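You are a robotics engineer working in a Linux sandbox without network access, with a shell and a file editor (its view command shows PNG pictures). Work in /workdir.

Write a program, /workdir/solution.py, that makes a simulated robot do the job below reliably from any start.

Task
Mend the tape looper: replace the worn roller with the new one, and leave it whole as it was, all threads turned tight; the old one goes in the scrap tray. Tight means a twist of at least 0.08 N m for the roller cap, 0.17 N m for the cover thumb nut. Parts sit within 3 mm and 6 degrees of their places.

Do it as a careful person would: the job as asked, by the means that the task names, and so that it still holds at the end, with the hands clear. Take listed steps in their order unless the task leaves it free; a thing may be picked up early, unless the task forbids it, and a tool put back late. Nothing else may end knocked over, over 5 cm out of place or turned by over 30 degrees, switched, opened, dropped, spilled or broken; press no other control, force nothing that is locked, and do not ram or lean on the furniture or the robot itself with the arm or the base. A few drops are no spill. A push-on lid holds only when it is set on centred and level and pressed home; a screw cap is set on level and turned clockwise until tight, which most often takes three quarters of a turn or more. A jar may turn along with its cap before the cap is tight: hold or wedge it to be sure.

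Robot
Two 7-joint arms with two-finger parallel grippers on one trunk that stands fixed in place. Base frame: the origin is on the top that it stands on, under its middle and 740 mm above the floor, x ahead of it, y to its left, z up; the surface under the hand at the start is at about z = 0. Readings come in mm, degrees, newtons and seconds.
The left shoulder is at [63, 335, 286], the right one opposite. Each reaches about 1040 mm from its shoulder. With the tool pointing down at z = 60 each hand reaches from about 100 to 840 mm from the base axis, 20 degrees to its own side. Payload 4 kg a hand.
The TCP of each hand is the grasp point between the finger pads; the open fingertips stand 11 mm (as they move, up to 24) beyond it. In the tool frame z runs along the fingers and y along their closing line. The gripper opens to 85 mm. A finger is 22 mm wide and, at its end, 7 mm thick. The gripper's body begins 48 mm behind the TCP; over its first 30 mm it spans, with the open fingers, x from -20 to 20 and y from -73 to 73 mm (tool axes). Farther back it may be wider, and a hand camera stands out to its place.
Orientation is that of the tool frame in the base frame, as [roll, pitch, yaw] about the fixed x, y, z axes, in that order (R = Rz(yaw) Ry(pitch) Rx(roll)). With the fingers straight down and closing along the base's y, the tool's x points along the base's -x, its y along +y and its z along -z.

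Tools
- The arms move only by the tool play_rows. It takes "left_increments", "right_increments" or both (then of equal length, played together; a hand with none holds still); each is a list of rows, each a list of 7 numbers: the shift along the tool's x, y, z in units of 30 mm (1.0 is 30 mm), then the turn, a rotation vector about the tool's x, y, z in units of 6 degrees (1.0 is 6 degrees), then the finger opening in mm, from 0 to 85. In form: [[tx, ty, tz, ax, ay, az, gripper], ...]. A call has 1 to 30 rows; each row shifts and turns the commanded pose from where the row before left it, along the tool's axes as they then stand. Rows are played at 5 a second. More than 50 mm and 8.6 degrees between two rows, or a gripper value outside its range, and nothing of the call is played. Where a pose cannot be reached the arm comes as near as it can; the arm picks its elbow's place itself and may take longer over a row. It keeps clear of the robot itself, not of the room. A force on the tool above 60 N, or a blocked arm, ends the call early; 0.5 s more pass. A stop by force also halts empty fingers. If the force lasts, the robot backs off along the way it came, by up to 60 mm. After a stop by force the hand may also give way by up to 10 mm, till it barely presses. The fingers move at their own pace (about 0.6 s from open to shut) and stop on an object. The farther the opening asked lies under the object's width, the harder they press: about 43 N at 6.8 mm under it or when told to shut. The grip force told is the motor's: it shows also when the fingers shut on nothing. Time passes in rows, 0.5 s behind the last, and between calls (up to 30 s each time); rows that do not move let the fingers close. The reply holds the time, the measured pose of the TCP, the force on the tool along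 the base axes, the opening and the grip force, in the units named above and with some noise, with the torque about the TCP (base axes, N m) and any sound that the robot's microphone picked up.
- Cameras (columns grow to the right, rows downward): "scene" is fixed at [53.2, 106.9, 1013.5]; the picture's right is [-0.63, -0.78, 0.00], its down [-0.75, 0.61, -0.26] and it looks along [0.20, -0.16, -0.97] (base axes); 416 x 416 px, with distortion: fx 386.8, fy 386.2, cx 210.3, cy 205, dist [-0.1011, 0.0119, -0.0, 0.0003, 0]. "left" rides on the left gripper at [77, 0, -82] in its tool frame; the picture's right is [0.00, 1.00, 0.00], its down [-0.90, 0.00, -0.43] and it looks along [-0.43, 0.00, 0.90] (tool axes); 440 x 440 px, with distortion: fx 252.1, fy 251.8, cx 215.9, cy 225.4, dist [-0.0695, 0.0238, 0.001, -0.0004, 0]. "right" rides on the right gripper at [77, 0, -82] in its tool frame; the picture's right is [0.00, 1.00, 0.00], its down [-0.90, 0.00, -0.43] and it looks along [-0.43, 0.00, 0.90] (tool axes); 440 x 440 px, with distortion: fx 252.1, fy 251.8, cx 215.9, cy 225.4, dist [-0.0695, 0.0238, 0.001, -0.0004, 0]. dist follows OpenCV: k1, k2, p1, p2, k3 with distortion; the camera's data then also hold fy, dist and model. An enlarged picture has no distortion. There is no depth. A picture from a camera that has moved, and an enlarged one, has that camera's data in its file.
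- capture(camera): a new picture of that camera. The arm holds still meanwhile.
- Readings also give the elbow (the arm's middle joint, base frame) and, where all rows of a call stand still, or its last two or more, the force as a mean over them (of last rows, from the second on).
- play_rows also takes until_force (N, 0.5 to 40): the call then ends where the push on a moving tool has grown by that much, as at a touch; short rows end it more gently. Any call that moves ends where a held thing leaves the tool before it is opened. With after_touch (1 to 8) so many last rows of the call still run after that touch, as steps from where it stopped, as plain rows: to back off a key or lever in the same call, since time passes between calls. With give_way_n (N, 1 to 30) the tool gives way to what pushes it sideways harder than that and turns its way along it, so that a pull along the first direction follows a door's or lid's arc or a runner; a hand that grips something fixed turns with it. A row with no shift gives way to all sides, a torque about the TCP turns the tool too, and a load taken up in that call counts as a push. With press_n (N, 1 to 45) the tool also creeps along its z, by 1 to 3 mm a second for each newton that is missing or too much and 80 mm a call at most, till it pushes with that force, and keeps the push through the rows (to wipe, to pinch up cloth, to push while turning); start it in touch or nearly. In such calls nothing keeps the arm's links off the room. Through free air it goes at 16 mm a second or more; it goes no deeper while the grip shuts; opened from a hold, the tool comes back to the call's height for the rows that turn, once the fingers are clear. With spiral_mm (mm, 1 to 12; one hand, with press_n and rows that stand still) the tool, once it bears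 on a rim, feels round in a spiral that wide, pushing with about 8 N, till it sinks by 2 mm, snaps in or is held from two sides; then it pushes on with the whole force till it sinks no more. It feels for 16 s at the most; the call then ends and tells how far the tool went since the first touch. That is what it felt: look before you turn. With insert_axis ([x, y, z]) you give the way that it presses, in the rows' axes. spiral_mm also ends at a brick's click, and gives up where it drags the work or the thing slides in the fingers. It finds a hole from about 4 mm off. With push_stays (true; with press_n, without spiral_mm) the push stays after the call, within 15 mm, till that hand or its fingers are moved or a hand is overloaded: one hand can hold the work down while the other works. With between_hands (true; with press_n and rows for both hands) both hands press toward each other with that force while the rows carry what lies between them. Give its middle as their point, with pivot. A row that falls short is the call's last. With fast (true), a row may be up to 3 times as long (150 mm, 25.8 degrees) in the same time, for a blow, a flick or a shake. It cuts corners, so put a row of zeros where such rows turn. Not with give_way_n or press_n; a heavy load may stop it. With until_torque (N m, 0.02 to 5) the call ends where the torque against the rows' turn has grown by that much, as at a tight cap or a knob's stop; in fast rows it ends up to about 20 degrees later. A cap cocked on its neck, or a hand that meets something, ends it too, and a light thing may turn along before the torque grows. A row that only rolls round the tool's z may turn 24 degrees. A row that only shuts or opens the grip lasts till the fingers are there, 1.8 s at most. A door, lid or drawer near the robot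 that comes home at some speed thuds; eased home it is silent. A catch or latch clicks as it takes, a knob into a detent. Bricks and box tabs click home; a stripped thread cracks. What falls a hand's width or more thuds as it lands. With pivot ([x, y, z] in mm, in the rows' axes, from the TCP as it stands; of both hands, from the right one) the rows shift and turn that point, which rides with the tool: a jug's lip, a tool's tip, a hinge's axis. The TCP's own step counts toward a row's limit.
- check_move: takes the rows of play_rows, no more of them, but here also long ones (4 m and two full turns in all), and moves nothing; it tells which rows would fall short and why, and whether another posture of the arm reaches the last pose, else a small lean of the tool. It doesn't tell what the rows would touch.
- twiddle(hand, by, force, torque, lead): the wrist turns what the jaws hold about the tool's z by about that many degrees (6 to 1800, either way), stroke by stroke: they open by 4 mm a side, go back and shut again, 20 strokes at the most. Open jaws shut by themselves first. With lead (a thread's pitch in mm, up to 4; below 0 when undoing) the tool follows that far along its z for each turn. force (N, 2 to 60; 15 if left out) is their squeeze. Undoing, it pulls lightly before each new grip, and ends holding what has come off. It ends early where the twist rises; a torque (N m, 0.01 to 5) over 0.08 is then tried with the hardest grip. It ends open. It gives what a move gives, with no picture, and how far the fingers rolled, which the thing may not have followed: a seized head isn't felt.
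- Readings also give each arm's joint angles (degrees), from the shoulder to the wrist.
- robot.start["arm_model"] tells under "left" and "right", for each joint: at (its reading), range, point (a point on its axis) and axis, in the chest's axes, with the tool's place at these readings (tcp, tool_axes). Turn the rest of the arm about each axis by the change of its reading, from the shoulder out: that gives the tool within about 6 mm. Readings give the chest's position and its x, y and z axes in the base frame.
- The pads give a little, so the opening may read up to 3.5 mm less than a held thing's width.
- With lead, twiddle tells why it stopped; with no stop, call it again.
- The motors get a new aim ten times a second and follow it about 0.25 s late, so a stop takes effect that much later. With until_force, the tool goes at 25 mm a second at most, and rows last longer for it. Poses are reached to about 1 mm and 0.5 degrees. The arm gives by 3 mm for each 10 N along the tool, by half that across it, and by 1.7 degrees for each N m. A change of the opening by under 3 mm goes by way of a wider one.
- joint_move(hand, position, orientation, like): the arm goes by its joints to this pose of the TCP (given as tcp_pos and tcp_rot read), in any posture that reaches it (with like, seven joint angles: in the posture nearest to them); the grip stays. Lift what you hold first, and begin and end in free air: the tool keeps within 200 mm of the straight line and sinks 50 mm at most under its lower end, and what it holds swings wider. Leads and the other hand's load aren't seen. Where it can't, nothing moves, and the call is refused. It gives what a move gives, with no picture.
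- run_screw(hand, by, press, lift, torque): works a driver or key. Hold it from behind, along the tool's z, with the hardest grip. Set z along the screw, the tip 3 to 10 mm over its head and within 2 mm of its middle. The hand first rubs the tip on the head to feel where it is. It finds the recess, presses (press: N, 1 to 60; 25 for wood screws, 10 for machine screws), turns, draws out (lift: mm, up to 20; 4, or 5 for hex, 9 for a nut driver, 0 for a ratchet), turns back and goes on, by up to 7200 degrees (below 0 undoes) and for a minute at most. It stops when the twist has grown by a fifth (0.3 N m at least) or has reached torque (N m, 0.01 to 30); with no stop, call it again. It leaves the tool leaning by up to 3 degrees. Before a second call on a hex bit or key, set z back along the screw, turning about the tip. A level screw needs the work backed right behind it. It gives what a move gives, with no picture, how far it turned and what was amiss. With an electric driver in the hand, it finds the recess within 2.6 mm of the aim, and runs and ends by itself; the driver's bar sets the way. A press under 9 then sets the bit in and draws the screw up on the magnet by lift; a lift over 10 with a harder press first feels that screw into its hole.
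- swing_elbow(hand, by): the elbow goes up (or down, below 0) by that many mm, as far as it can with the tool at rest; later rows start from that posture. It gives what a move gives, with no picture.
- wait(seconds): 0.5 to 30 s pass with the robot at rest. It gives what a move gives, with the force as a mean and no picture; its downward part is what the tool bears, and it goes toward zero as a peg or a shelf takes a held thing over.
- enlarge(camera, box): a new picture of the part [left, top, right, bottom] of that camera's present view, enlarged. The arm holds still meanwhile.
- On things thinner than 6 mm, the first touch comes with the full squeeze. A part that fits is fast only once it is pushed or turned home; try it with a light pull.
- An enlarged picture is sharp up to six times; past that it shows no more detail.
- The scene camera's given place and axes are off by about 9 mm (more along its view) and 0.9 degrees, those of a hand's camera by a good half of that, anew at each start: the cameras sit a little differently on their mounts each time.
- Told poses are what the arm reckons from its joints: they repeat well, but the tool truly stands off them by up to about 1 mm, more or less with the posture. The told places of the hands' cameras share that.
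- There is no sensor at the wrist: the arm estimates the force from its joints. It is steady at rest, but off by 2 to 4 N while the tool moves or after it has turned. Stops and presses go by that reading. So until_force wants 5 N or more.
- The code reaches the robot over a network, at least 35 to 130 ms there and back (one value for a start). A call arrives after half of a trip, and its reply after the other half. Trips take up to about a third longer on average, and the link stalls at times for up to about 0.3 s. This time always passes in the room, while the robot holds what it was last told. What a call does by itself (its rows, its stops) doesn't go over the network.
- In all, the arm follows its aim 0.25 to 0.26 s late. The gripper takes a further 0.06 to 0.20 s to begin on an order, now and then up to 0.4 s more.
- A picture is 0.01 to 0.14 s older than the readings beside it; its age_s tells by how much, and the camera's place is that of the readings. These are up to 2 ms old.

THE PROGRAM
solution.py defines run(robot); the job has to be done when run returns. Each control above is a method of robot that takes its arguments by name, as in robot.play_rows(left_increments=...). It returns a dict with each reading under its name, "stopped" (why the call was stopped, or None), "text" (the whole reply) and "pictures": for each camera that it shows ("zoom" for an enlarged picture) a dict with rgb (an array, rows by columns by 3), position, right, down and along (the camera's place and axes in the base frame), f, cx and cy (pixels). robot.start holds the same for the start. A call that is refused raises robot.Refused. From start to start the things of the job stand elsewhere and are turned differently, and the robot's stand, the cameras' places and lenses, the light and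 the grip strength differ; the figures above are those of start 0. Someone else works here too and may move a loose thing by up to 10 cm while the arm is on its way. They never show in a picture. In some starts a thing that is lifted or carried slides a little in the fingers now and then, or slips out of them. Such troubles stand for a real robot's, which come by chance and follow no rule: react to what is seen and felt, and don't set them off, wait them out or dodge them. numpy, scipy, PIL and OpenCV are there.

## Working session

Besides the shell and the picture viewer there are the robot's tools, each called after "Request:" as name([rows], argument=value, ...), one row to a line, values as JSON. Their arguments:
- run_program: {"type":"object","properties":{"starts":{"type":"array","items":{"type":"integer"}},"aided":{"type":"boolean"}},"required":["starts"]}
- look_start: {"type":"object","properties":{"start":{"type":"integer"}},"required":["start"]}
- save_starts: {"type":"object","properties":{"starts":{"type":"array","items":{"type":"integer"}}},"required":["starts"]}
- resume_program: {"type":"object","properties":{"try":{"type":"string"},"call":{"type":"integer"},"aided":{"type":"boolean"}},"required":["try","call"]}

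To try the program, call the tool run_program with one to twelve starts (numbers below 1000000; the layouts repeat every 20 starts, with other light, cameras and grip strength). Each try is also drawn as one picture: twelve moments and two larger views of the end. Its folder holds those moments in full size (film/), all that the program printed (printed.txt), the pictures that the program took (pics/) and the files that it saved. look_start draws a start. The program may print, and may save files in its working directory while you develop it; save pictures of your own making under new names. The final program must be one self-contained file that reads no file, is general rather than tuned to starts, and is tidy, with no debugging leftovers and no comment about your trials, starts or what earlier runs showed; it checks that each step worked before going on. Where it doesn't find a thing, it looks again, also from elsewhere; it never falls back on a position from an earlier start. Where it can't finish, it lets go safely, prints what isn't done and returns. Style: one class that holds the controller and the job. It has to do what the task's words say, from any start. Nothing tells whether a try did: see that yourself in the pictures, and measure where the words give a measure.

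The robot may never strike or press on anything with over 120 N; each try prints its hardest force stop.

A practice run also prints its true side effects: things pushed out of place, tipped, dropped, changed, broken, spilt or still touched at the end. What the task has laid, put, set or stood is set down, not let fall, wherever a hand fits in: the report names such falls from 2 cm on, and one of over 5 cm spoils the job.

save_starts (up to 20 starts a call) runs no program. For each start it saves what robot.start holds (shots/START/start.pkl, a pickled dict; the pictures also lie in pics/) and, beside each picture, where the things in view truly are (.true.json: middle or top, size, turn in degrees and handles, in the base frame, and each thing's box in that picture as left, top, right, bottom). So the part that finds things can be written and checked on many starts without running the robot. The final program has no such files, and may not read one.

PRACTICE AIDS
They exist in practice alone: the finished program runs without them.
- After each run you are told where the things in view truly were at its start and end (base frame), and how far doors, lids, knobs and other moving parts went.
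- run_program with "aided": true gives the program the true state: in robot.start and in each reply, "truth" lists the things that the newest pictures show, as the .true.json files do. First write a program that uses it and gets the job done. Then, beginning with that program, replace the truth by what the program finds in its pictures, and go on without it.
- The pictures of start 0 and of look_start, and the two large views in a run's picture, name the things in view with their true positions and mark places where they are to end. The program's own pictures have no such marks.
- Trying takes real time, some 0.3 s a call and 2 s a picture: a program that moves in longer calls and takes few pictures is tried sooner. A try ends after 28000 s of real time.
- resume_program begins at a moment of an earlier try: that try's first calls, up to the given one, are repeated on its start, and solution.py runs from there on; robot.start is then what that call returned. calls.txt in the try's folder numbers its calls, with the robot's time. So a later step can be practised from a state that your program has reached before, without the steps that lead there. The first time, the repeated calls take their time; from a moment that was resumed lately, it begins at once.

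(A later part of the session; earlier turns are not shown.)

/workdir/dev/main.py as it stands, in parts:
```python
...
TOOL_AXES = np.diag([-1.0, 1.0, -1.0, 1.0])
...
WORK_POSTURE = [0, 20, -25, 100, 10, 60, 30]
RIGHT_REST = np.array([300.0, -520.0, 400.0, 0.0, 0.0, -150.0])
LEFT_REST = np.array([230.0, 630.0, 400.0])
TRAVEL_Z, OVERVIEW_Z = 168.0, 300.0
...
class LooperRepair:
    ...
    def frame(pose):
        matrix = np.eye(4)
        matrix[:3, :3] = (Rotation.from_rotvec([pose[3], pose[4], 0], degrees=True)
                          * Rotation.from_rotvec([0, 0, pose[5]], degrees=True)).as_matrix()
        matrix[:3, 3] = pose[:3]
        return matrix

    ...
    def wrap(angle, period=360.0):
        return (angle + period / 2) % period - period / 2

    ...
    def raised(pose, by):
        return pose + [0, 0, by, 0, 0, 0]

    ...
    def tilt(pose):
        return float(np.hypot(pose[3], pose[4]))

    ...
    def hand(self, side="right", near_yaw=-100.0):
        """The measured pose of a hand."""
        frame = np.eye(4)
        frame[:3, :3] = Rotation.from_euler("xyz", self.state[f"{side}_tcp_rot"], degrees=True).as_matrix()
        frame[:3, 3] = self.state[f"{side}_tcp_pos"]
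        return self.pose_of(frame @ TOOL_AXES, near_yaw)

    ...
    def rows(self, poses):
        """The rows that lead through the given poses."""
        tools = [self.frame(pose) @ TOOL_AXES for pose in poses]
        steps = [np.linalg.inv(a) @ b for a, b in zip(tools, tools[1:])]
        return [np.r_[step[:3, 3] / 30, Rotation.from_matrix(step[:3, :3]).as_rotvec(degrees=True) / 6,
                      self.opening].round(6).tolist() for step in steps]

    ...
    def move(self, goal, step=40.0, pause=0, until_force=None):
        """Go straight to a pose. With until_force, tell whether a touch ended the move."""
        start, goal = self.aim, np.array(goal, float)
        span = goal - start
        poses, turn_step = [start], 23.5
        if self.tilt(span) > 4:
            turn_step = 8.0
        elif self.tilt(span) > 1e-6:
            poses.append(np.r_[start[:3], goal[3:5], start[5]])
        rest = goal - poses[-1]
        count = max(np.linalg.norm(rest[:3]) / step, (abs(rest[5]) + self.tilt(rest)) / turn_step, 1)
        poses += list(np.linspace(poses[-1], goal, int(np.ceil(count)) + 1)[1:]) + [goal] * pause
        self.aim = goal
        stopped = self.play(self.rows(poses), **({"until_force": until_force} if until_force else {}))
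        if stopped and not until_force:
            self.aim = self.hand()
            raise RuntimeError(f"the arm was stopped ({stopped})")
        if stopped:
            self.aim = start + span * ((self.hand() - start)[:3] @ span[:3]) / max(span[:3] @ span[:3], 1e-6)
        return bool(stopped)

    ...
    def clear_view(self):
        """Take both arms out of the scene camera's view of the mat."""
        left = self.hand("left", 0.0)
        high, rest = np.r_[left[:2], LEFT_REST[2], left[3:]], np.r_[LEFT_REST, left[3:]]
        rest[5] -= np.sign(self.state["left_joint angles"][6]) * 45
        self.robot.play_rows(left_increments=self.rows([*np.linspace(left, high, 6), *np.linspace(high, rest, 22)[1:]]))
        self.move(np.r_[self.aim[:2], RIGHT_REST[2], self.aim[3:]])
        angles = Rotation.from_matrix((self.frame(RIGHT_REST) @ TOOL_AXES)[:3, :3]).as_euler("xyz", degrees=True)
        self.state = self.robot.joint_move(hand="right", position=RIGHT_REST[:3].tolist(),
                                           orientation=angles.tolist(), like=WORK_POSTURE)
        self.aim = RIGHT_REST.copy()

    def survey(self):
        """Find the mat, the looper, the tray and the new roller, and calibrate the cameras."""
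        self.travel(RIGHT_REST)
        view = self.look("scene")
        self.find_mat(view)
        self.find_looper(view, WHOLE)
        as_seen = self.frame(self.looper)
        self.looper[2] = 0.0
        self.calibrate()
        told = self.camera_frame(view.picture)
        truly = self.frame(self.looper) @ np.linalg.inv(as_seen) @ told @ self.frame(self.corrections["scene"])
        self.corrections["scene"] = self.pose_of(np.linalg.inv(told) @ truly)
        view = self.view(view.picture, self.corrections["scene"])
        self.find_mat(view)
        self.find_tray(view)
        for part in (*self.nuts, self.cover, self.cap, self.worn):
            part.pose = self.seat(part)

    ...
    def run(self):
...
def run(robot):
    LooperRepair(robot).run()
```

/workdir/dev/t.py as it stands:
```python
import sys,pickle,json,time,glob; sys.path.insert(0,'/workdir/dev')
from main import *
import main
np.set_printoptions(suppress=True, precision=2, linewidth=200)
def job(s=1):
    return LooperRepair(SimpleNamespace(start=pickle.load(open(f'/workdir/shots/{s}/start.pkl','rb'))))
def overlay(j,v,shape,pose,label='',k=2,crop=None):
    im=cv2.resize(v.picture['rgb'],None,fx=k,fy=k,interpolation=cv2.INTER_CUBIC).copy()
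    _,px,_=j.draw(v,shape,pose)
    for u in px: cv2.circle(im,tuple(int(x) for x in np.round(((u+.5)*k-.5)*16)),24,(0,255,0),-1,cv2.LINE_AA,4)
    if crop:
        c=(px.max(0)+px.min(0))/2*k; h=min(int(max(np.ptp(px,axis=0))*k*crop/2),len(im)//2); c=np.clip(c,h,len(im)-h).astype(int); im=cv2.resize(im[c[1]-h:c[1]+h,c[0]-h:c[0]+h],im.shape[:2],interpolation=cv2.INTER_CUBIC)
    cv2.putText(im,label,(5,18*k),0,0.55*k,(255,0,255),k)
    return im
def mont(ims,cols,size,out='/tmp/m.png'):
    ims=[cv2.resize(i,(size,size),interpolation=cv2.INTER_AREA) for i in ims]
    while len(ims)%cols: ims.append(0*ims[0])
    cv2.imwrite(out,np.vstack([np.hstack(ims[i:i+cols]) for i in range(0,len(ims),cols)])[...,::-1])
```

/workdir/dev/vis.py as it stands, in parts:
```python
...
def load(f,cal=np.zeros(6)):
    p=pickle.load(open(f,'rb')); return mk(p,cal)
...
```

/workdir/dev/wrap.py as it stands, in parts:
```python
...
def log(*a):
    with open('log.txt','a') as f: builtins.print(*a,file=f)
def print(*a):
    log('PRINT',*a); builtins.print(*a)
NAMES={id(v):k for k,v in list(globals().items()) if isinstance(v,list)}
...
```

```bash
cd /workdir; python3 - <<'E'
s=open('dev/main.py').read()
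a=s.index("        poses, turn_step = [start], 23.5"); b=s.index("        rest = goal - poses[-1]")
s=s[:a]+"""        poses, turn_step = [start], 8.4
        if abs(span[5]) > 20 and np.linalg.norm(span[:3]) < 4 and self.tilt(span) < 4:
            poses, turn_step = [start, np.r_[goal[:2], start[2], goal[3:5], start[5]]], 23.5
"""+s[b:]
a=s.index('        left = self.hand("left", 0.0)'); b=s.index("    def survey(self)")
s=s[:a]+"""        for side, rest, posture in (("left", LEFT_REST, {}), ("right", RIGHT_REST, {"like": WORK_POSTURE})):
            low = self.hand(side)
            rising = np.linspace(low, self.raised(low, rest[2] - low[2]), 7)
            self.robot.play_rows(**{f"{side}_increments": self.rows(rising)})
            angles = Rotation.from_matrix((self.frame(rest) @ TOOL_AXES)[:3, :3]).as_euler("xyz", degrees=True)
            self.state = self.robot.joint_move(hand=side, position=rest[:3].tolist(), orientation=angles.tolist(),
                                               **posture)
        self.aim = RIGHT_REST.copy()

"""+s[b:]
s=s.replace("LEFT_REST = np.array([230.0, 630.0, 400.0])","LEFT_REST = np.array([230.0, 630.0, 400.0, 0.0, 0.0, 150.0])")
open('dev/main.py','w').write(s)
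w=open('dev/wrap.py').read()
w=w.replace("log('PRINT',*a); builtins.print(*a)","log('PRINT',*a); builtins.print(str(a[0])[:90])\n    if 'nothing moved' in str(a[0]): raise SystemExit")
open('dev/wrap.py','w').write(w)
E
cat dev/main.py dev/wrap.py > solution.py
```

```text
(no output)
```

Request:
run_program(starts=[0,1,3,8], aided=true)

```text
start 0: the program ran to its end; ended at 922 s after 511 calls; force stops 0; side effects: none; picture: runs/009_start0/film.png
truly, at the start (base frame, mm): new roller middle [243.0, -247.0, 17.0], turned -175.0 degrees; roller cover middle [270.0, 24.0, 109.0], turned -90.0 degrees; cover thumb nut middle [270.0, 102.0, 110.0], turned -90.0 degrees; cover thumb nut middle [270.0, -55.0, 110.0], turned -90.0 degrees; scrap tray top [405.0, 300.0, 13.0], turned -90.0 degrees; tape looper middle [310.0, 30.0, 61.0], turned -90.0 degrees; scrap tray middle [405.0, 300.0, 20.0], turned -90.0 degrees; repair project board middle [340.0, 30.0, 5.0], turned -90.0 degrees; tape looper leaflet middle [616.0, 8.0, 133.0], turned -90.0 degrees
truly, at the end (base frame, mm): roller cover middle [271.0, 22.0, 109.0], turned -90.0 degrees; cover thumb nut middle [271.0, 102.0, 110.0], turned -128.0 degrees; cover thumb nut middle [271.0, -55.0, 110.0], turned -132.0 degrees; worn roller middle [405.0, 301.0, 21.0], turned -132.0 degrees; scrap tray top [405.0, 300.0, 13.0], turned -90.0 degrees; tape looper middle [311.0, 30.0, 61.0], turned -90.0 degrees; repair project board middle [341.0, 30.0, 5.0], turned -90.0 degrees; scrap tray middle [405.0, 300.0, 20.0], turned -90.0 degrees; tape looper leaflet middle [616.0, 8.0, 133.0], turned -90.0 degrees
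The tape looper is mended.

start 1: the program ran to its end; ended at 895 s after 496 calls; force stops 0; side effects: none; picture: runs/009_start1/film.png
truly, at the start (base frame, mm): new roller middle [320.0, -253.0, 17.0], turned 24.0 degrees; roller cover middle [270.0, 23.0, 109.0], turned -90.0 degrees; cover thumb nut middle [270.0, 102.0, 110.0], turned -90.0 degrees; cover thumb nut middle [270.0, -55.0, 110.0], turned -90.0 degrees; scrap tray top [405.0, 300.0, 13.0], turned -90.0 degrees; tape looper leaflet middle [613.0, 30.0, 133.0], turned -90.0 degrees; scrap tray middle [405.0, 300.0, 20.0], turned -90.0 degrees; tape looper middle [310.0, 30.0, 61.0], turned -90.0 degrees; repair project board middle [340.0, 30.0, 5.0], turned -90.0 degrees
truly, at the end (base frame, mm): roller cover middle [269.0, 23.0, 109.0], turned -91.0 degrees; cover thumb nut middle [269.0, 102.0, 110.0], turned -129.0 degrees; cover thumb nut middle [269.0, -55.0, 110.0], turned -148.0 degrees; worn roller middle [405.0, 299.0, 21.0], turned -133.0 degrees; scrap tray top [405.0, 300.0, 13.0], turned -90.0 degrees; tape looper middle [309.0, 30.0, 61.0], turned -90.0 degrees; repair project board middle [340.0, 30.0, 5.0], turned -90.0 degrees; scrap tray middle [405.0, 300.0, 20.0], turned -90.0 degrees; tape looper leaflet middle [613.0, 30.0, 133.0], turned -90.0 degrees
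The tape looper is mended.

start 3: the program ran to its end; ended at 970 s after 535 calls; force stops 0; side effects: none; picture: runs/009_start3/film.png
truly, at the start (base frame, mm): new roller middle [139.0, -146.0, 17.0], turned 134.0 degrees; roller cover middle [220.0, 73.0, 109.0], turned -90.0 degrees; cover thumb nut middle [220.0, 152.0, 110.0], turned -90.0 degrees; cover thumb nut middle [220.0, -5.0, 110.0], turned -90.0 degrees; scrap tray top [355.0, 350.0, 13.0], turned -90.0 degrees; tape looper leaflet middle [563.0, 80.0, 133.0], turned -90.0 degrees; tape looper middle [260.0, 80.0, 61.0], turned -90.0 degrees; repair project board middle [290.0, 80.0, 5.0], turned -90.0 degrees; scrap tray middle [355.0, 350.0, 20.0], turned -90.0 degrees
truly, at the end (base frame, mm): roller cover middle [221.0, 72.0, 109.0], turned -89.0 degrees; cover thumb nut middle [220.0, 150.0, 110.0], turned -125.0 degrees; cover thumb nut middle [221.0, -7.0, 110.0], turned -106.0 degrees; worn roller middle [355.0, 347.0, 21.0], turned -136.0 degrees; scrap tray top [355.0, 350.0, 13.0], turned -90.0 degrees; tape looper middle [260.0, 79.0, 61.0], turned -90.0 degrees; repair project board middle [290.0, 80.0, 5.0], turned -90.0 degrees; scrap tray middle [355.0, 350.0, 20.0], turned -90.0 degrees; tape looper leaflet middle [563.0, 80.0, 133.0], turned -90.0 degrees
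The tape looper is mended.

start 8: the program ran to its end; ended at 511 s after 314 calls; force stops 0; side effects: none; picture: runs/009_start8/film.png
truly, at the start (base frame, mm): new roller middle [170.0, -157.0, 15.0], turned -29.0 degrees; roller cover middle [270.0, -77.0, 109.0], turned -90.0 degrees; cover thumb nut middle [270.0, 2.0, 110.0], turned -90.0 degrees; cover thumb nut middle [270.0, -155.0, 110.0], turned -90.0 degrees; scrap tray top [405.0, 200.0, 13.0], turned -90.0 degrees; tape looper leaflet middle [613.0, -70.0, 133.0], turned -90.0 degrees; scrap tray middle [405.0, 200.0, 20.0], turned -90.0 degrees; tape looper middle [310.0, -70.0, 61.0], turned -90.0 degrees; repair project board middle [340.0, -70.0, 5.0], turned -90.0 degrees
truly, at the end (base frame, mm): new roller middle [170.0, -157.0, 15.0], turned -29.0 degrees; roller cover middle [421.0, -327.0, 20.0], turned -90.0 degrees; roller cap middle [303.0, 120.0, 16.0], turned -142.0 degrees; cover thumb nut middle [239.0, 143.0, 17.0], turned 166.0 degrees; cover thumb nut middle [354.0, -279.0, 17.0], turned 0.0 degrees; worn roller middle [407.0, 199.0, 21.0], turned -142.0 degrees; scrap tray top [405.0, 200.0, 13.0], turned -90.0 degrees; scrap tray middle [405.0, 200.0, 20.0], turned -90.0 degrees; tape looper middle [311.0, -71.0, 61.0], turned -90.0 degrees; repair project board middle [340.0, -70.0, 5.0], turned -90.0 degrees; tape looper leaflet middle [613.0, -70.0, 133.0], turned -90.0 degrees
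Setback: the right thumb nut left the fingers.
Setback: the hand cannot get at the new roller.
Setback: the hand cannot get at the new roller.
Setback: the hand cannot get at the new roller.
Setback: the hand cannot get at the new roller.
Setback: the hand cannot get at the new roller.
Setback: the hand cannot get at the new roller.
Not done: fit the new roller; screw the roller cap tight; put the cover back; screw the ri
```

```bash
cd /workdir; cp dev/main.py dev/main_v1.py; grep -v -E "CALL|CHECK" runs/009_start1/log.txt | sed -E 's/guess \[[^]]*\] //; s/ +/ /g' | cut -c1-170 | sed -n 13,200p
```

```text
21 FIND 11 calibrate NUT 3 -> [270.22 -55.09 110.08 -0.01 -0.14 0.52] score 0.87 cpu 0.1 [('mb nut', [270.0, -55.0, 110.0], 0)]
21 TRAY True [402.75 299.25 0. -0. 0. 0. ]
CAL {'right': array([ 2.87, 8.43, 4.34, -0.29, -0.2 , 0.45]), 'scene': array([ 1.17, 8.35, 12.54, -0. , -0.06, -0.3 ])} mat [340.5 30. 0. -0. 0. 0. ] [160.5 396. ]
21 STEP hunt new roller t 36.5 looper [269.91 23.38 0. -0. 0. 0.01]
24 FIND 12 examine ROLLER 1 -> [ 320.12 -254.45 16.55 -0.04 -0.04 -0. ] score 0.86 cpu 0.1 [('roller', [320.0, -253.0, 17.0], 0)]
24 STEP take_off right thumb nut t 40.3 looper [269.91 23.38 0. -0. 0. 0.01]
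28 FIND 13 examine NUT 1 -> [269.79 -55.05 110.13 0.15 0.04 -0. ] score 0.84 cpu 0.1 [('mb nut', [270.0, -55.0, 110.0], 0)]
85 STEP take_off left thumb nut t 164.7 looper [269.78 23.25 0. -0. 0. 0.01]
90 FIND 14 examine NUT 1 -> [270.14 101.66 109.73 0.11 -0. -0. ] score 0.83 cpu 0.1 [('mb nut', [270.0, 102.0, 110.0], 0)]
150 STEP take_off cover t 296.3 looper [270.15 23.36 0. -0. 0. 0.01]
155 FIND 15 examine COVER 5 -> [269.97 23.41 99.99 -0.21 -0.05 0.41] score 0.63 cpu 0.2 [(' cover', [270.0, 23.0, 109.0], 0)]
170 STEP take_off roller cap t 319.4 looper [270.15 23.36 0. -0. 0. 0.01]
176 FIND 16 examine CAP 1 -> [265.15 5.06 89.91 0.12 -0.12 0. ] score 0.65 cpu 0.1 [('er cap', [265.0, 5.0, 89.0], 0), ('roller', [265.0, 5.0, 75.0], 0)]
210 STEP scrap worn roller t 391.9 looper [269.85 23.96 0. -0. 0. 0.01]
216 FIND 17 examine ROLLER 1 -> [265.17 4.86 74.66 -0.09 0.04 -0. ] score 0.79 cpu 0.1 [('roller', [265.0, 5.0, 75.0], 0)]
225 TRAY True [404.25 297.75 0. -0. 0. 0. ]
232 FIND 18 examine ROLLER 1 -> [405.37 299.18 21.01 -0.09 0.12 0. ] score 0.82 cpu 0.1 [('roller', [405.0, 299.0, 21.0], 0), ('p tray', [405.0, 300.0, 20.0], 0)]
232 STEP fit new roller t 417.6 looper [269.85 23.96 0. -0. 0. 0.01]
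238 FIND 19 examine ROLLER 1 -> [ 319.33 -253.09 16.54 -0.11 0.16 -0. ] score 0.89 cpu 0.1 [('roller', [320.0, -253.0, 17.0], 0)]
247 FIND 20 sight_held ROLLER 1 -> [ 319.59 -252.97 43.25 -0.04 0.27 0. ] score 0.82 cpu 0.1 [('roller', [320.0, -253.0, 43.0], 0)]
247 FIND 21 sight_held ROLLER 35 -> [ 319.57 -252.98 43.23 -0.06 0.27 -0. ] score 0.82 cpu 0.1 [('roller', [320.0, -253.0, 43.0], 0)]
247 HELD new roller [ 0.3 0. -19.76 -0.05 -0.19 162.6 ] -> [ 0.14 -0.31 -19.75 -0.14 -0.27 162.6 ]
250 FIND 22 sight_post PIN 1 -> [264.99 4.43 89.5 -0. 0. 0. ] score 0.60 cpu 0.1 [('roller', [265.0, 5.0, 150.0], 0)]
253 FIND 23 sight_held ROLLER 1 -> [266.39 4.97 112.36 -0.32 -0.01 71.8 ] score 0.80 cpu 0.1 [('roller', [266.0, 5.0, 113.0], 0)]
253 FIND 24 sight_held ROLLER 35 -> [266.39 4.98 112.38 -0.31 -0.04 71.8 ] score 0.80 cpu 0.1 [('roller', [266.0, 5.0, 113.0], 0)]
253 HELD new roller [ 0.14 -0.31 -19.75 -0.14 -0.27 162.6 ] -> [ -0.37 -0.08 -19.64 -0.18 -0.32 162.6 ]
261 FIND 25 sight_held ROLLER 1 -> [266.15 4.13 110.77 -0.32 -0.07 71.8 ] score 0.77 cpu 0.1 [('roller', [266.0, 4.0, 111.0], 0)]
261 FIND 26 sight_held ROLLER 35 -> [266.15 4.1 110.72 -0.33 -0.09 71.8 ] score 0.77 cpu 0.1 [('roller', [266.0, 4.0, 111.0], 0)]
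261 HELD new roller [ -0.37 -0.08 -19.64 -0.18 -0.32 162.6 ] -> [ -0.23 -0.12 -19.73 -0.13 -0.32 162.6 ]
268 FIND 27 check_seated ROLLER 3 -> [265.05 4.29 74.25 -0.33 -0.07 0.01] score 0.86 cpu 0.1 [('roller', [265.0, 4.0, 75.0], 0)]
268 STEP fit roller cap t 461.2 looper [269.69 23.33 0. -0. 0. 0.01]
274 FIND 28 examine CAP 1 -> [ 304.05 -158.55 13.5 -0.4 -0.2 -0. ] score 0.77 cpu 0.1 [('er cap', [305.0, -159.0, 16.0], 0)]
283 FIND 29 sight_held CAP 1 -> [ 304.39 -157.94 41.44 -1.38 0.01 0. ] score 0.54 cpu 0.1 [('er cap', [305.0, -159.0, 43.0], 0)]
283 FIND 30 sight_held CAP 35 -> [ 304.89 -159.26 43.37 -4.75 -2.33 -0. ] score 0.70 cpu 0.2 [('er cap', [305.0, -159.0, 43.0], 0)]
283 HELD roller cap [ -0.21 0. -20.1 0.17 0.45 -125.9 ] -> [ -0.8 -0.12 -18.03 1. 5.21 -125.9 ]
287 FIND 31 sight_post STUD 1 -> [265.14 5.05 89.5 -0. -0. -0. ] score 0.72 cpu 0.1 [('roller', [265.0, 4.0, 75.0], 0), ('er cap', [264.0, 4.0, 150.0], 0)]
290 FIND 32 sight_held CAP 1 -> [ 264.46 5.1 109.84 0.91 1.21 -101.65] score 0.64 cpu 0.1 [('roller', [265.0, 4.0, 75.0], 0), ('er cap', [264.0, 5.0, 110.0], 5)]
290 FIND 33 sight_held CAP 35 -> [ 264.24 5.02 110.06 1.3 1.46 -101.65] score 0.64 cpu 0.3 [('roller', [265.0, 4.0, 75.0], 0), ('er cap', [264.0, 5.0, 110.0], 5)]
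290 HELD roller cap [ -0.8 -0.12 -18.03 1. 5.21 -125.9 ] -> [ -0.94 0.27 -17.95 1.32 5.73 -125.91]
319 FIND 34 check_seated CAP 3 -> [265.14 4.96 89.9 3.21 0.24 0.01] score 0.74 cpu 0.1 [('roller', [265.0, 4.0, 75.0], 0), ('er cap', [265.0, 5.0, 89.0], 0)]
319 STEP fit_cover cover t 564.8 looper [269.84 23.95 0. -0. 0. 0.01]
322 FIND 35 sight_post STUD 1 -> [269.76 -55.59 113. -0. 0. -0. ] score 0.69 cpu 0.1 
324 FIND 36 sight_post STUD 1 -> [269.96 101.5 113. -0. 0. 0. ] score 0.72 cpu 0.1 
329 FIND 37 examine COVER 5 -> [ 386.21 -225.02 10.97 -0.4 0.02 -0.06] score 0.81 cpu 0.1 [(' cover', [387.0, -225.0, 20.0], 0)]
338 FIND 38 sight_held COVER 1 -> [ 385.51 -225.26 38.74 -0.31 0.19 -0.14] score 0.63 cpu 0.1 [(' cover', [386.0, -226.0, 48.0], 0)]
338 FIND 39 sight_held COVER 35 -> [ 385.59 -225.26 38.8 -0.28 0.64 -0.11] score 0.64 cpu 0.2 [(' cover', [386.0, -226.0, 48.0], 0)]
340 HELD cover [ -0.04 0. -29.33 -0.12 -0.3 90.34] -> [ -0.53 -0.11 -29.22 -0.14 -0.14 90.27]
344 FIND 40 sight_held COVER 1 -> [269.44 22.25 128.82 -0.08 -0.15 -0.45] score 0.60 cpu 0.1 [(' cover', [270.0, 22.0, 138.0], 0)]
344 FIND 41 sight_held COVER 35 -> [269.47 22.23 128.92 -0.05 -0.32 -0.42] score 0.60 cpu 0.3 [(' cover', [270.0, 22.0, 138.0], 0)]
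346 HELD cover [ -0.53 -0.11 -29.22 -0.14 -0.14 90.27] -> [ -0.03 -0.24 -28.57 0.06 -0.09 90.08]
351 FIND 42 check_seated COVER 3 -> [270.16 23.56 99.32 -0.85 0.27 -0.91] score 0.61 cpu 0.2 [(' cover', [270.0, 23.0, 109.0], 0)]
351 STEP fit right thumb nut t 597.1 looper [269.86 22.96 0. 0. 0. -0.07]
356 FIND 43 examine NUT 1 -> [269.83 218.94 17.16 0.19 0.07 0. ] score 0.88 cpu 0.1 [('mb nut', [270.0, 219.0, 17.0], 0)]
365 FIND 44 sight_held NUT 1 -> [268.96 219.25 43.72 0.08 0.31 0. ] score 0.82 cpu 0.1 [('mb nut', [269.0, 219.0, 43.0], 0)]
365 FIND 45 sight_held NUT 35 -> [268.97 219.22 43.67 0.04 0.33 0. ] score 0.82 cpu 0.1 [('mb nut', [269.0, 219.0, 43.0], 0)]
365 HELD right thumb nut [ 0.06 0. -19.54 -0.13 0.3 80.8 ] -> [ -0.27 0.07 -19.68 -0.4 0.22 80.8 ]
368 FIND 46 sight_post STUD 1 -> [270.06 -55.18 113. 0. 0. 0. ] score 0.67 cpu 0.1 [('mb nut', [268.0, -55.0, 172.0], 0)]
371 FIND 47 sight_held NUT 1 -> [268.68 -53.66 134.22 -0.44 0.08 99. ] score 0.77 cpu 0.1 [('mb nut', [269.0, -54.0, 134.0], 0)]
371 FIND 48 sight_held NUT 35 -> [268.72 -53.66 134.17 -0.45 0.06 99. ] score 0.78 cpu 0.1 [('mb nut', [269.0, -54.0, 134.0], 0)]
371 HELD right thumb nut [ -0.27 0.07 -19.68 -0.4 0.22 80.8 ] -> [ 0.24 0.54 -19.78 -0.49 0.31 80.8 ]
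423 FIND 49 check_seated NUT 3 -> [269.41 -54.85 109.91 0.05 0.4 -0.07] score 0.83 cpu 0.1 [('mb nut', [269.0, -55.0, 110.0], 0)]
423 STEP fit left thumb nut t 742.5 looper [270.16 23.12 0. 0. 0. -0.07]
428 FIND 50 examine NUT 1 -> [266.51 282.73 17.15 0.12 0.02 -0. ] score 0.89 cpu 0.1 [('mb nut', [266.0, 283.0, 17.0], 0)]
435 FIND 51 sight_held NUT 1 -> [266.57 282.68 44.41 0.09 0.07 0. ] score 0.80 cpu 0.1 [('mb nut', [266.0, 283.0, 44.0], 0)]
435 FIND 52 sight_held NUT 35 -> [266.57 282.66 44.39 0.05 0.06 -0. ] score 0.80 cpu 0.1 [('mb nut', [266.0, 283.0, 44.0], 0)]
435 HELD left thumb nut [ -0.46 0. -19.15 0.11 0.23 78.1 ] -> [ -0.45 0.39 -19.09 0.05 0.2 78.1 ]
438 FIND 53 sight_post STUD 1 -> [269.84 102.09 113. -0. -0. 0. ] score 0.61 cpu 0.1 [('mb nut', [271.0, 102.0, 172.0], 0)]
441 FIND 54 sight_held NUT 1 -> [269.69 101.94 134.18 -0.41 0.33 107.7 ] score 0.78 cpu 0.1 [('mb nut', [270.0, 102.0, 134.0], 0)]
441 FIND 55 sight_held NUT 35 -> [269.7 101.94 134.18 -0.42 0.31 107.69] score 0.78 cpu 0.1 [('mb nut', [270.0, 102.0, 134.0], 0)]
441 HELD left thumb nut [ -0.45 0.39 -19.09 0.05 0.2 78.1 ] -> [ 0.11 0.55 -19.01 0.01 0.29 78.1 ]
493 FIND 56 check_seated NUT 3 -> [269.11 102.24 109.94 -0.04 0.37 -0.07] score 0.85 cpu 0.1 [('mb nut', [269.0, 102.0, 110.0], 0)]
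493 STEP withdraw t 890.6 looper [269.74 23.79 0. 0. 0. -0.07]
PRINT The tape looper is mended.
```

View /workdir/runs/009_start1/film.png

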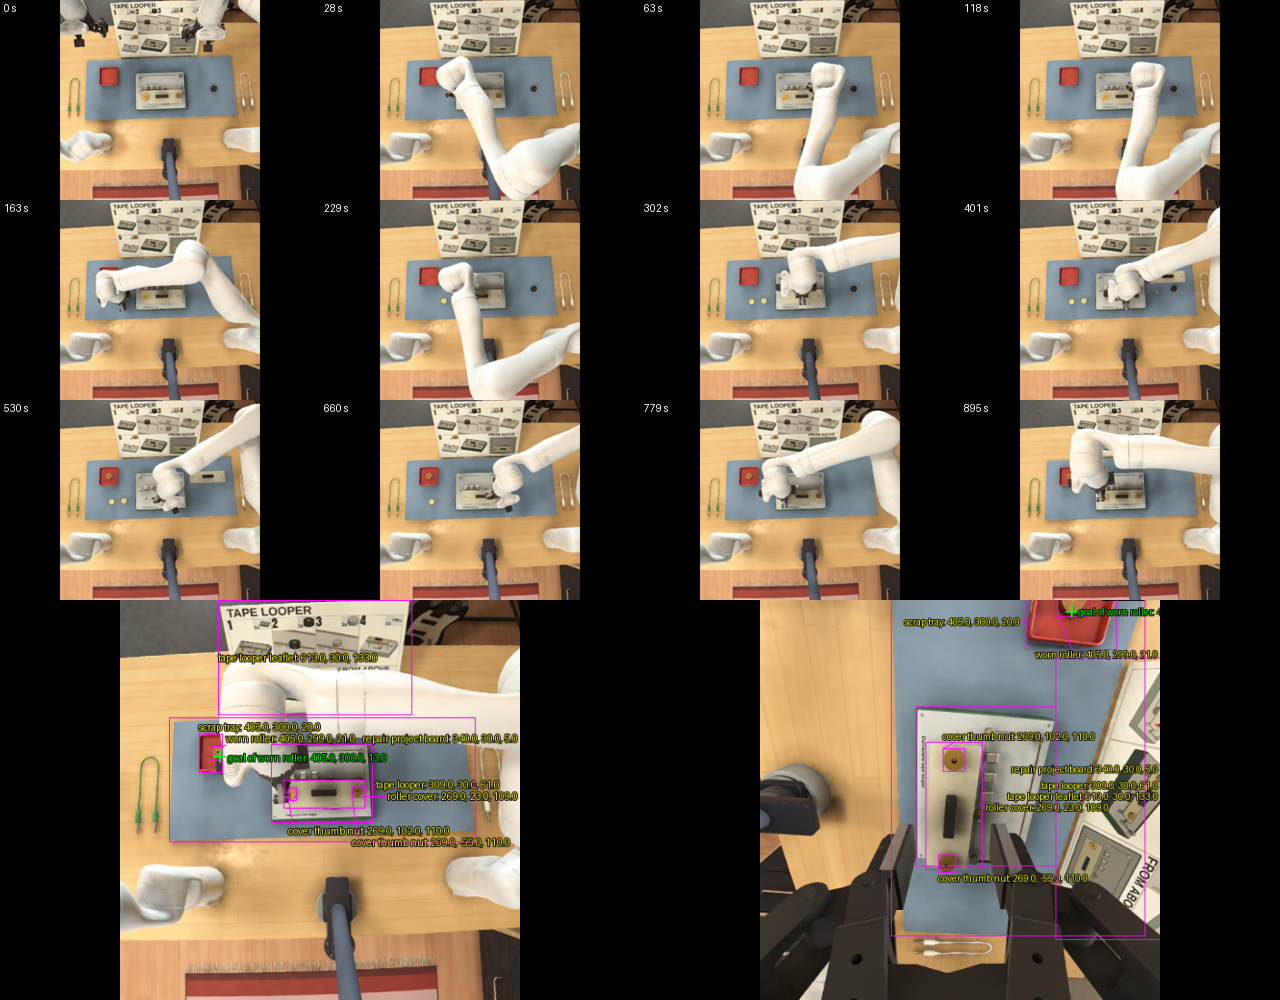

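```bash
cd /workdir; cat > dev/lg.sh <<'E'
#!/bin/bash
# lg.sh run from to
awk -v a=$2 -v b=$3 '{n=($1+0>0)?$1+0:n} n>=a && n<=b' /workdir/runs/$1/log.txt | sed -E 's/guess \[[^]]*\] //; s/ +/ /g; s/\[ /[/g; s/ w[0-9]+//; s/ cpu [0-9.]+//; s/, /,/g; s/CALL //' | if [ -z "$J" ]; then sed -E 's/ J \[[^]]*\]//'; else cat; fi | cut -c1-${W:-230}
E
chmod +x dev/lg.sh; dev/lg.sh 009_start1 251 267 | grep -v -E "FIND|HELD"; echo; W=420 dev/lg.sh 009_start1 291 318 | grep -v -E "FIND|HELD|fingers"; grep -h twiddle runs/009_start[013]/calls.txt | wc -l;  grep -h "tighten by" runs/009_start[013]/log.txt | sed -E 's/ +/ /g; s/ J \[[^]]*\]//' | cut -c1-330
```

```text
251 fit/travel/move t 439.5 [265.6 4.8 169.2 -0. -0.2 -90.8] F [1.6,-0.5,0.2] Tz -0.03 g 31.7 35.7 
252 fit/slide_on/move t 440.7 [266.4 4.6 132. -0. -0.2 -90.8] F [2.0,-1.3,-2.7] Tz 0.22 g 31.7 36.2 
254 fit/slide_on/settle/move t 441.9 [265.4 3.7 120.2 -0. -0.2 -90.8] F [0.4,-1.3,-1.6] Tz -0.01 g 31.7 35.9 
255 fit/slide_on/settle/move t 442.9 [265.5 3.7 119.2 -0. -0.2 -90.8] F [0.6,-1.4,-1.6] Tz 0.05 g 31.7 36.0 
256 fit/slide_on/lower/move until_force=5.5 t 444.7 [265.9 4.3 115.8 -0. -0.2 -90.8] F [0.9,-0.1,0.3] Tz 0.03 g 31.7 35.9 stopped in row 6 (right hand): FORCE
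257 fit/slide_on/lower/move until_force=5.5 t 446.9 [265.6 4.3 109.8 -0. -0.2 -90.8] F [0.7,-0.3,0.0] Tz 0.0 g 31.7 35.8 stopped in row 8 (right hand): FORCE
258 fit/slide_on/lower/move until_force=5.5 t 448.1 [265.6 4.3 109.8 -0. -0.2 -90.8] F [0.1,0.0,0.1] Tz -0.06 g 31.7 35.3 stopped in row 3 (right hand): FORCE
259 fit/slide_on/move t 449.3 [266.1 3.4 121.6 -0. -0.2 -90.8] F [-0.9,0.6,-0.1] Tz -0.05 g 31.7 36.0 
260 fit/slide_on/move t 450.2 [266.2 3.9 130.5 -0. -0.2 -90.8] F [-2.0,1.5,-1.1] Tz -0.04 g 31.7 35.7 
262 fit/slide_on/settle/move t 451.4 [266. 3.3 119.5 -0. -0.2 -90.8] F [-1.3,1.5,-0.5] Tz 0.12 g 31.7 36.1 
263 fit/slide_on/settle/move t 452.4 [265. 5. 119.5 -0. -0.2 -90.8] F [-1.7,1.7,-0.2] Tz -0.02 g 31.7 35.8 
264 fit/slide_on/settle/move t 453.4 [264.9 4.1 119.5 -0. -0.2 -90.8] F [-1.6,1.8,0.0] Tz -0.03 g 31.7 36.3 
265 fit/slide_on/lower/move until_force=5.5 t 458.7 [265.3 4.2 94. -0. -0.2 -90.8] F [0.6,-1.8,1.2] Tz 0.09 g 31.7 35.9 stopped in row 24 (right hand): FORCE
266 fit/release/fingers t 459.7 [265.3 4.2 94. -0. -0.2 -90.8] F [0.3,-1.8,0.6] Tz 0.06 g 42.9 0.2 
267 fit/check_seated/move t 461.2 [264.7 3.8 136.4 -0. -0.2 -90.8] F [1.0,-1.0,0.2] Tz 0.02 g 42.9 0.1 

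291 fit/slide_on/settle/move t 492.2 [264.5 4.7 116.5 2.5 -5. 24.2] F [4.6,-0.3,-3.9] Tz 0.51 g 24.8 35.7 
292 fit/slide_on/lower/move until_force=5.5 t 494.0 [264.9 4.2 110.6 2.5 -5. 24.2] F [0.5,-0.3,0.3] Tz 0.19 g 24.8 35.9 stopped in row 6 (right hand): FORCE
294 fit/screw_on t 501.6 [265.8 4.2 109.9 2.5 5.2 -205.3] F [-6.5,0.4,3.2] Tz -0.45 g 24.8 18.8 
296 fit/screw_on/settle/move t 506.8 [264.5 4.7 113. -0.1 0. -90.5] F [-5.0,0.8,2.7] Tz -0.25 g 35.3 0.0 
297 fit/screw_on/settle/move t 507.8 [265.5 4.6 111.8 -0.1 0. -90.6] F [-5.2,0.9,2.1] Tz -0.19 g 35.3 0.0 
299 fit/screw_on/stroke/move t 511.6 [265.3 4.6 112.2 0.1 -0.2 24.5] F [1.1,0.9,1.1] Tz 0.08 g 32.0 0.1 
301 fit/screw_on/stroke/move t 516.1 [265.2 4.2 110.8 0.2 0. -206. ] F [-3.3,-1.5,3.0] Tz -0.37 g 24.4 10.1 
303 fit/screw_on/stroke/move t 520.6 [266.5 4.5 111. 0.1 -0. 24.4] F [0.7,-0.3,1.1] Tz 0.1 g 32.0 0.2 
305 fit/screw_on/stroke/move t 524.9 [265.1 4.6 110.2 0.1 -0.3 -205.8] F [-4.1,-1.6,3.2] Tz -0.52 g 24.8 12.3 
307 fit/screw_on/stroke/move t 530.0 [264. 4.9 110.6 0.1 0.1 24.2] F [1.7,-0.1,-0.8] Tz 0.19 g 32.3 0.0 
309 fit/screw_on/stroke/move t 535.1 [265.3 4.4 109.2 0.1 0. -205.8] F [-4.2,-3.1,3.5] Tz -0.55 g 24.4 12.1 
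311 fit/screw_on/stroke/move t 540.0 [265.9 4.8 109.1 0.3 0. 24.6] F [0.5,0.7,1.4] Tz -0.04 g 32.0 0.2 
313 fit/screw_on/stroke/move t 543.0 [264.9 4.5 107.9 -0.2 0.2 -17.4] F [-1.5,3.0,1.5] Tz -0.07 g 24.8 11.9 
315 fit/screw_on/tighten/settle/move t 546.0 [265.6 4.8 109.2 -0.1 0.1 -0.4] F [0.7,0.0,2.2] Tz -0.02 g 33.3 0.1 
318 fit/check_seated/move t 564.8 [264.8 4.7 150.5 -0.2 -0.1 -68.8] F [-3.0,-0.4,0.6] Tz -0.27 g 35.6 0.1 
9
338 CALL fit/screw_on/tighten by=540 force=15 torque=0.14 lead=1.0 t 594.0 w1160 [266. 4.4 109.1 -0.1 0.3 -64.3] F [-1.3, 2.3, -1.9] Tz -0.14 g 37.6 0.1 the twist at the wrist rose to the torque asked for fingers rolled: 97.0 strokes: 3
436 CALL fit/screw_on/tighten by=540 force=15 torque=0.27 lead=1.0 t 767.8 w1548 [271.4 -56.5 129.8 -0.2 0.1 -26.8] F [0.1, 1.0, -1.0] Tz 0.18 g 37.3 0.1 the twist at the wrist rose to the torque asked for fingers rolled: 15.0 strokes: 2
505 CALL fit/screw_on/tighten by=540 force=15 torque=0.27 lead=1.0 t 914.1 w1864 [271.9 100.5 129.2 0.1 0.2 -23.1] F [-0.7, 2.3, -0.6] Tz -0.1 g 37.3 0.0 the twist at the wrist rose to the torque asked for fingers rolled: 22.0 strokes: 2
316 CALL fit/screw_on/tighten by=540 force=15 torque=0.14 lead=1.0 t 562.0 w1097 [265.3 5. 108.6 -0.2 -0.1 -68.8] F [-3.4, 0.7, 3.0] Tz -0.37 g 37.6 0.0 the twist at the wrist rose to the torque asked for fingers rolled: 122.0 strokes: 3
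420 CALL fit/screw_on/tighten by=540 force=15 torque=0.27 lead=1.0 t 739.7 w1482 [269.7 -55.5 128.9 -0.2 -0.2 -45.6] F [-1.0, 0.1, 0.0] Tz -0.16 g 37.3 0.1 the twist at the wrist rose to the torque asked for fingers rolled: 30.0 strokes: 2
490 CALL fit/screw_on/tighten by=540 force=15 torque=0.27 lead=1.0 t 887.8 w1806 [269.8 101.6 129.5 0.2 0.1 -4.8] F [-1.2, -0.7, -0.9] Tz -0.12 g 37.6 0.1 the twist at the wrist rose to the torque asked for fingers rolled: 2.0 strokes: 2
351 CALL fit/screw_on/tighten by=540 force=15 torque=0.14 lead=1.0 t 629.8 w1276 [216.1 53.2 109. 0.1 -0.4 -55.8] F [0.8, -2.0, -1.3] Tz 0.05 g 37.7 0.0 the twist at the wrist rose to the torque asked for fingers rolled: 97.0 strokes: 3
459 CALL fit/screw_on/tighten by=540 force=15 torque=0.27 lead=1.0 t 813.1 w1677 [221.6 -7.2 129.1 -0.1 0.2 -2.7] F [-1.6, 0.1, -0.5] Tz -0.06 g 36.4 0.1 the twist at the wrist rose to the torque asked for fingers rolled: 1.0 strokes: 2
529 CALL fit/screw_on/tighten by=540 force=15 torque=0.27 lead=1.0 t 961.7 w1994 [220.2 149.9 129.7 0. 0.2 25.8] F [-1.4, 0.7, 1.0] Tz -0.13 g 36.7 0.0 the twist at the wrist rose to the torque asked for fingers rolled: 31.0 strokes: 2
```

```bash
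cd /workdir; cat >> dev/t.py <<'E'
def rec(run,k):
    d=pickle.load(open(f'/workdir/runs/{run}/f{k:03d}.pkl','rb')); d['view']=SimpleNamespace(picture=d['picture'],eye=d['eye'],axes=d['axes'],fields={}); d['tag']=f'{run[1:3]}_{run[9:]}#{k}'; return d
def recs(pat,**want):
    for f in sorted(glob.glob(f'/workdir/runs/{pat}/f*.pkl')):
        d=rec(f.split('/')[-2],int(f[-7:-4]))
        if all(d[k]==v for k,v in want.items()): yield d
def show(ds,cols=4,size=400,crop=1.5):
    j=job(); mont([overlay(j,d['view'],getattr(main,d['shape']),d['pose'],d['tag']+' %.2f'%d['score'],crop=crop) for d in ds],cols,size)
E
cat > /tmp/a.py <<'E'
import sys; sys.path.insert(0,'/workdir/dev')
from t import *
ds=[d for d in recs('009_*',shape='CAP') if len(d['args'][0])!=1 or d['who']!='sight_held']
for d in ds: print(d['tag'],d['who'],d['pose'],'%.2f'%d['score'],[(t['centre'],t['tilt']) for t in d['truth'] if t['name']=='roller cap'])
show(ds[:16],4,400,1.3)
E
python3 /tmp/a.py
```

```text
09_0#16 examine [266.49   4.36  90.25   0.09  -0.07  -0.  ] 0.73 [([266.0, 5.0, 89.0], 0)]
09_0#29 examine [226.4  347.28  15.16   0.2    0.14  -0.  ] 0.73 [([226.0, 348.0, 16.0], 0)]
09_0#31 sight_held [227.25 347.77  43.22   3.52   2.76   0.  ] 0.68 [([226.0, 348.0, 43.0], 0)]
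09_0#34 sight_held [269.23   3.54 106.88  -2.57   3.86  97.33] 0.53 [([267.0, 4.0, 109.0], 4)]
09_0#35 check_seated [266.85   4.17  90.09   2.74   0.85  -0.12] 0.70 [([266.0, 5.0, 89.0], 0)]
09_1#16 examine [265.15   5.06  89.91   0.12  -0.12   0.  ] 0.65 [([265.0, 5.0, 89.0], 0)]
09_1#28 examine [ 304.05 -158.55   13.5    -0.4    -0.2    -0.  ] 0.77 [([305.0, -159.0, 16.0], 0)]
09_1#30 sight_held [ 304.89 -159.26   43.37   -4.75   -2.33   -0.  ] 0.70 [([305.0, -159.0, 43.0], 0)]
09_1#33 sight_held [ 264.24    5.02  110.06    1.3     1.46 -101.65] 0.64 [([264.0, 5.0, 110.0], 5)]
09_1#34 check_seated [265.14   4.96  89.9    3.21   0.24   0.01] 0.74 [([265.0, 5.0, 89.0], 0)]
09_3#16 examine [216.49  53.09  89.5    0.26  -0.06  -0.  ] 0.67 [([216.0, 54.0, 89.0], 0)]
09_3#31 examine [ 279.45 -111.38   15.95    0.06   -0.18   -0.  ] 0.54 [([279.0, -110.0, 16.0], 0)]
09_3#32 examine [ 280.   -110.23   17.55    7.57    1.52  300.  ] 0.67 [([279.0, -110.0, 16.0], 0)]
09_3#35 sight_held [ 280.33 -111.37   43.16    2.41    1.51  299.87] 0.69 [([280.0, -111.0, 43.0], 0)]
09_3#38 sight_held [215.79  51.53 110.44  -3.63  -2.37 437.62] 0.64 [([216.0, 53.0, 109.0], 2)]
09_3#40 sight_held [215.77  53.43 109.69  -3.11  -2.8  437.35] 0.67 [([216.0, 55.0, 109.0], 2)]
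09_3#41 check_seated [216.35  52.78  89.69   2.65   0.99  -0.02] 0.68 [([216.0, 54.0, 89.0], 0)]
09_8#19 examine [266.63 -96.2   89.36   0.21  -0.06  -0.  ] 0.66 [([266.0, -96.0, 89.0], 0)]
```

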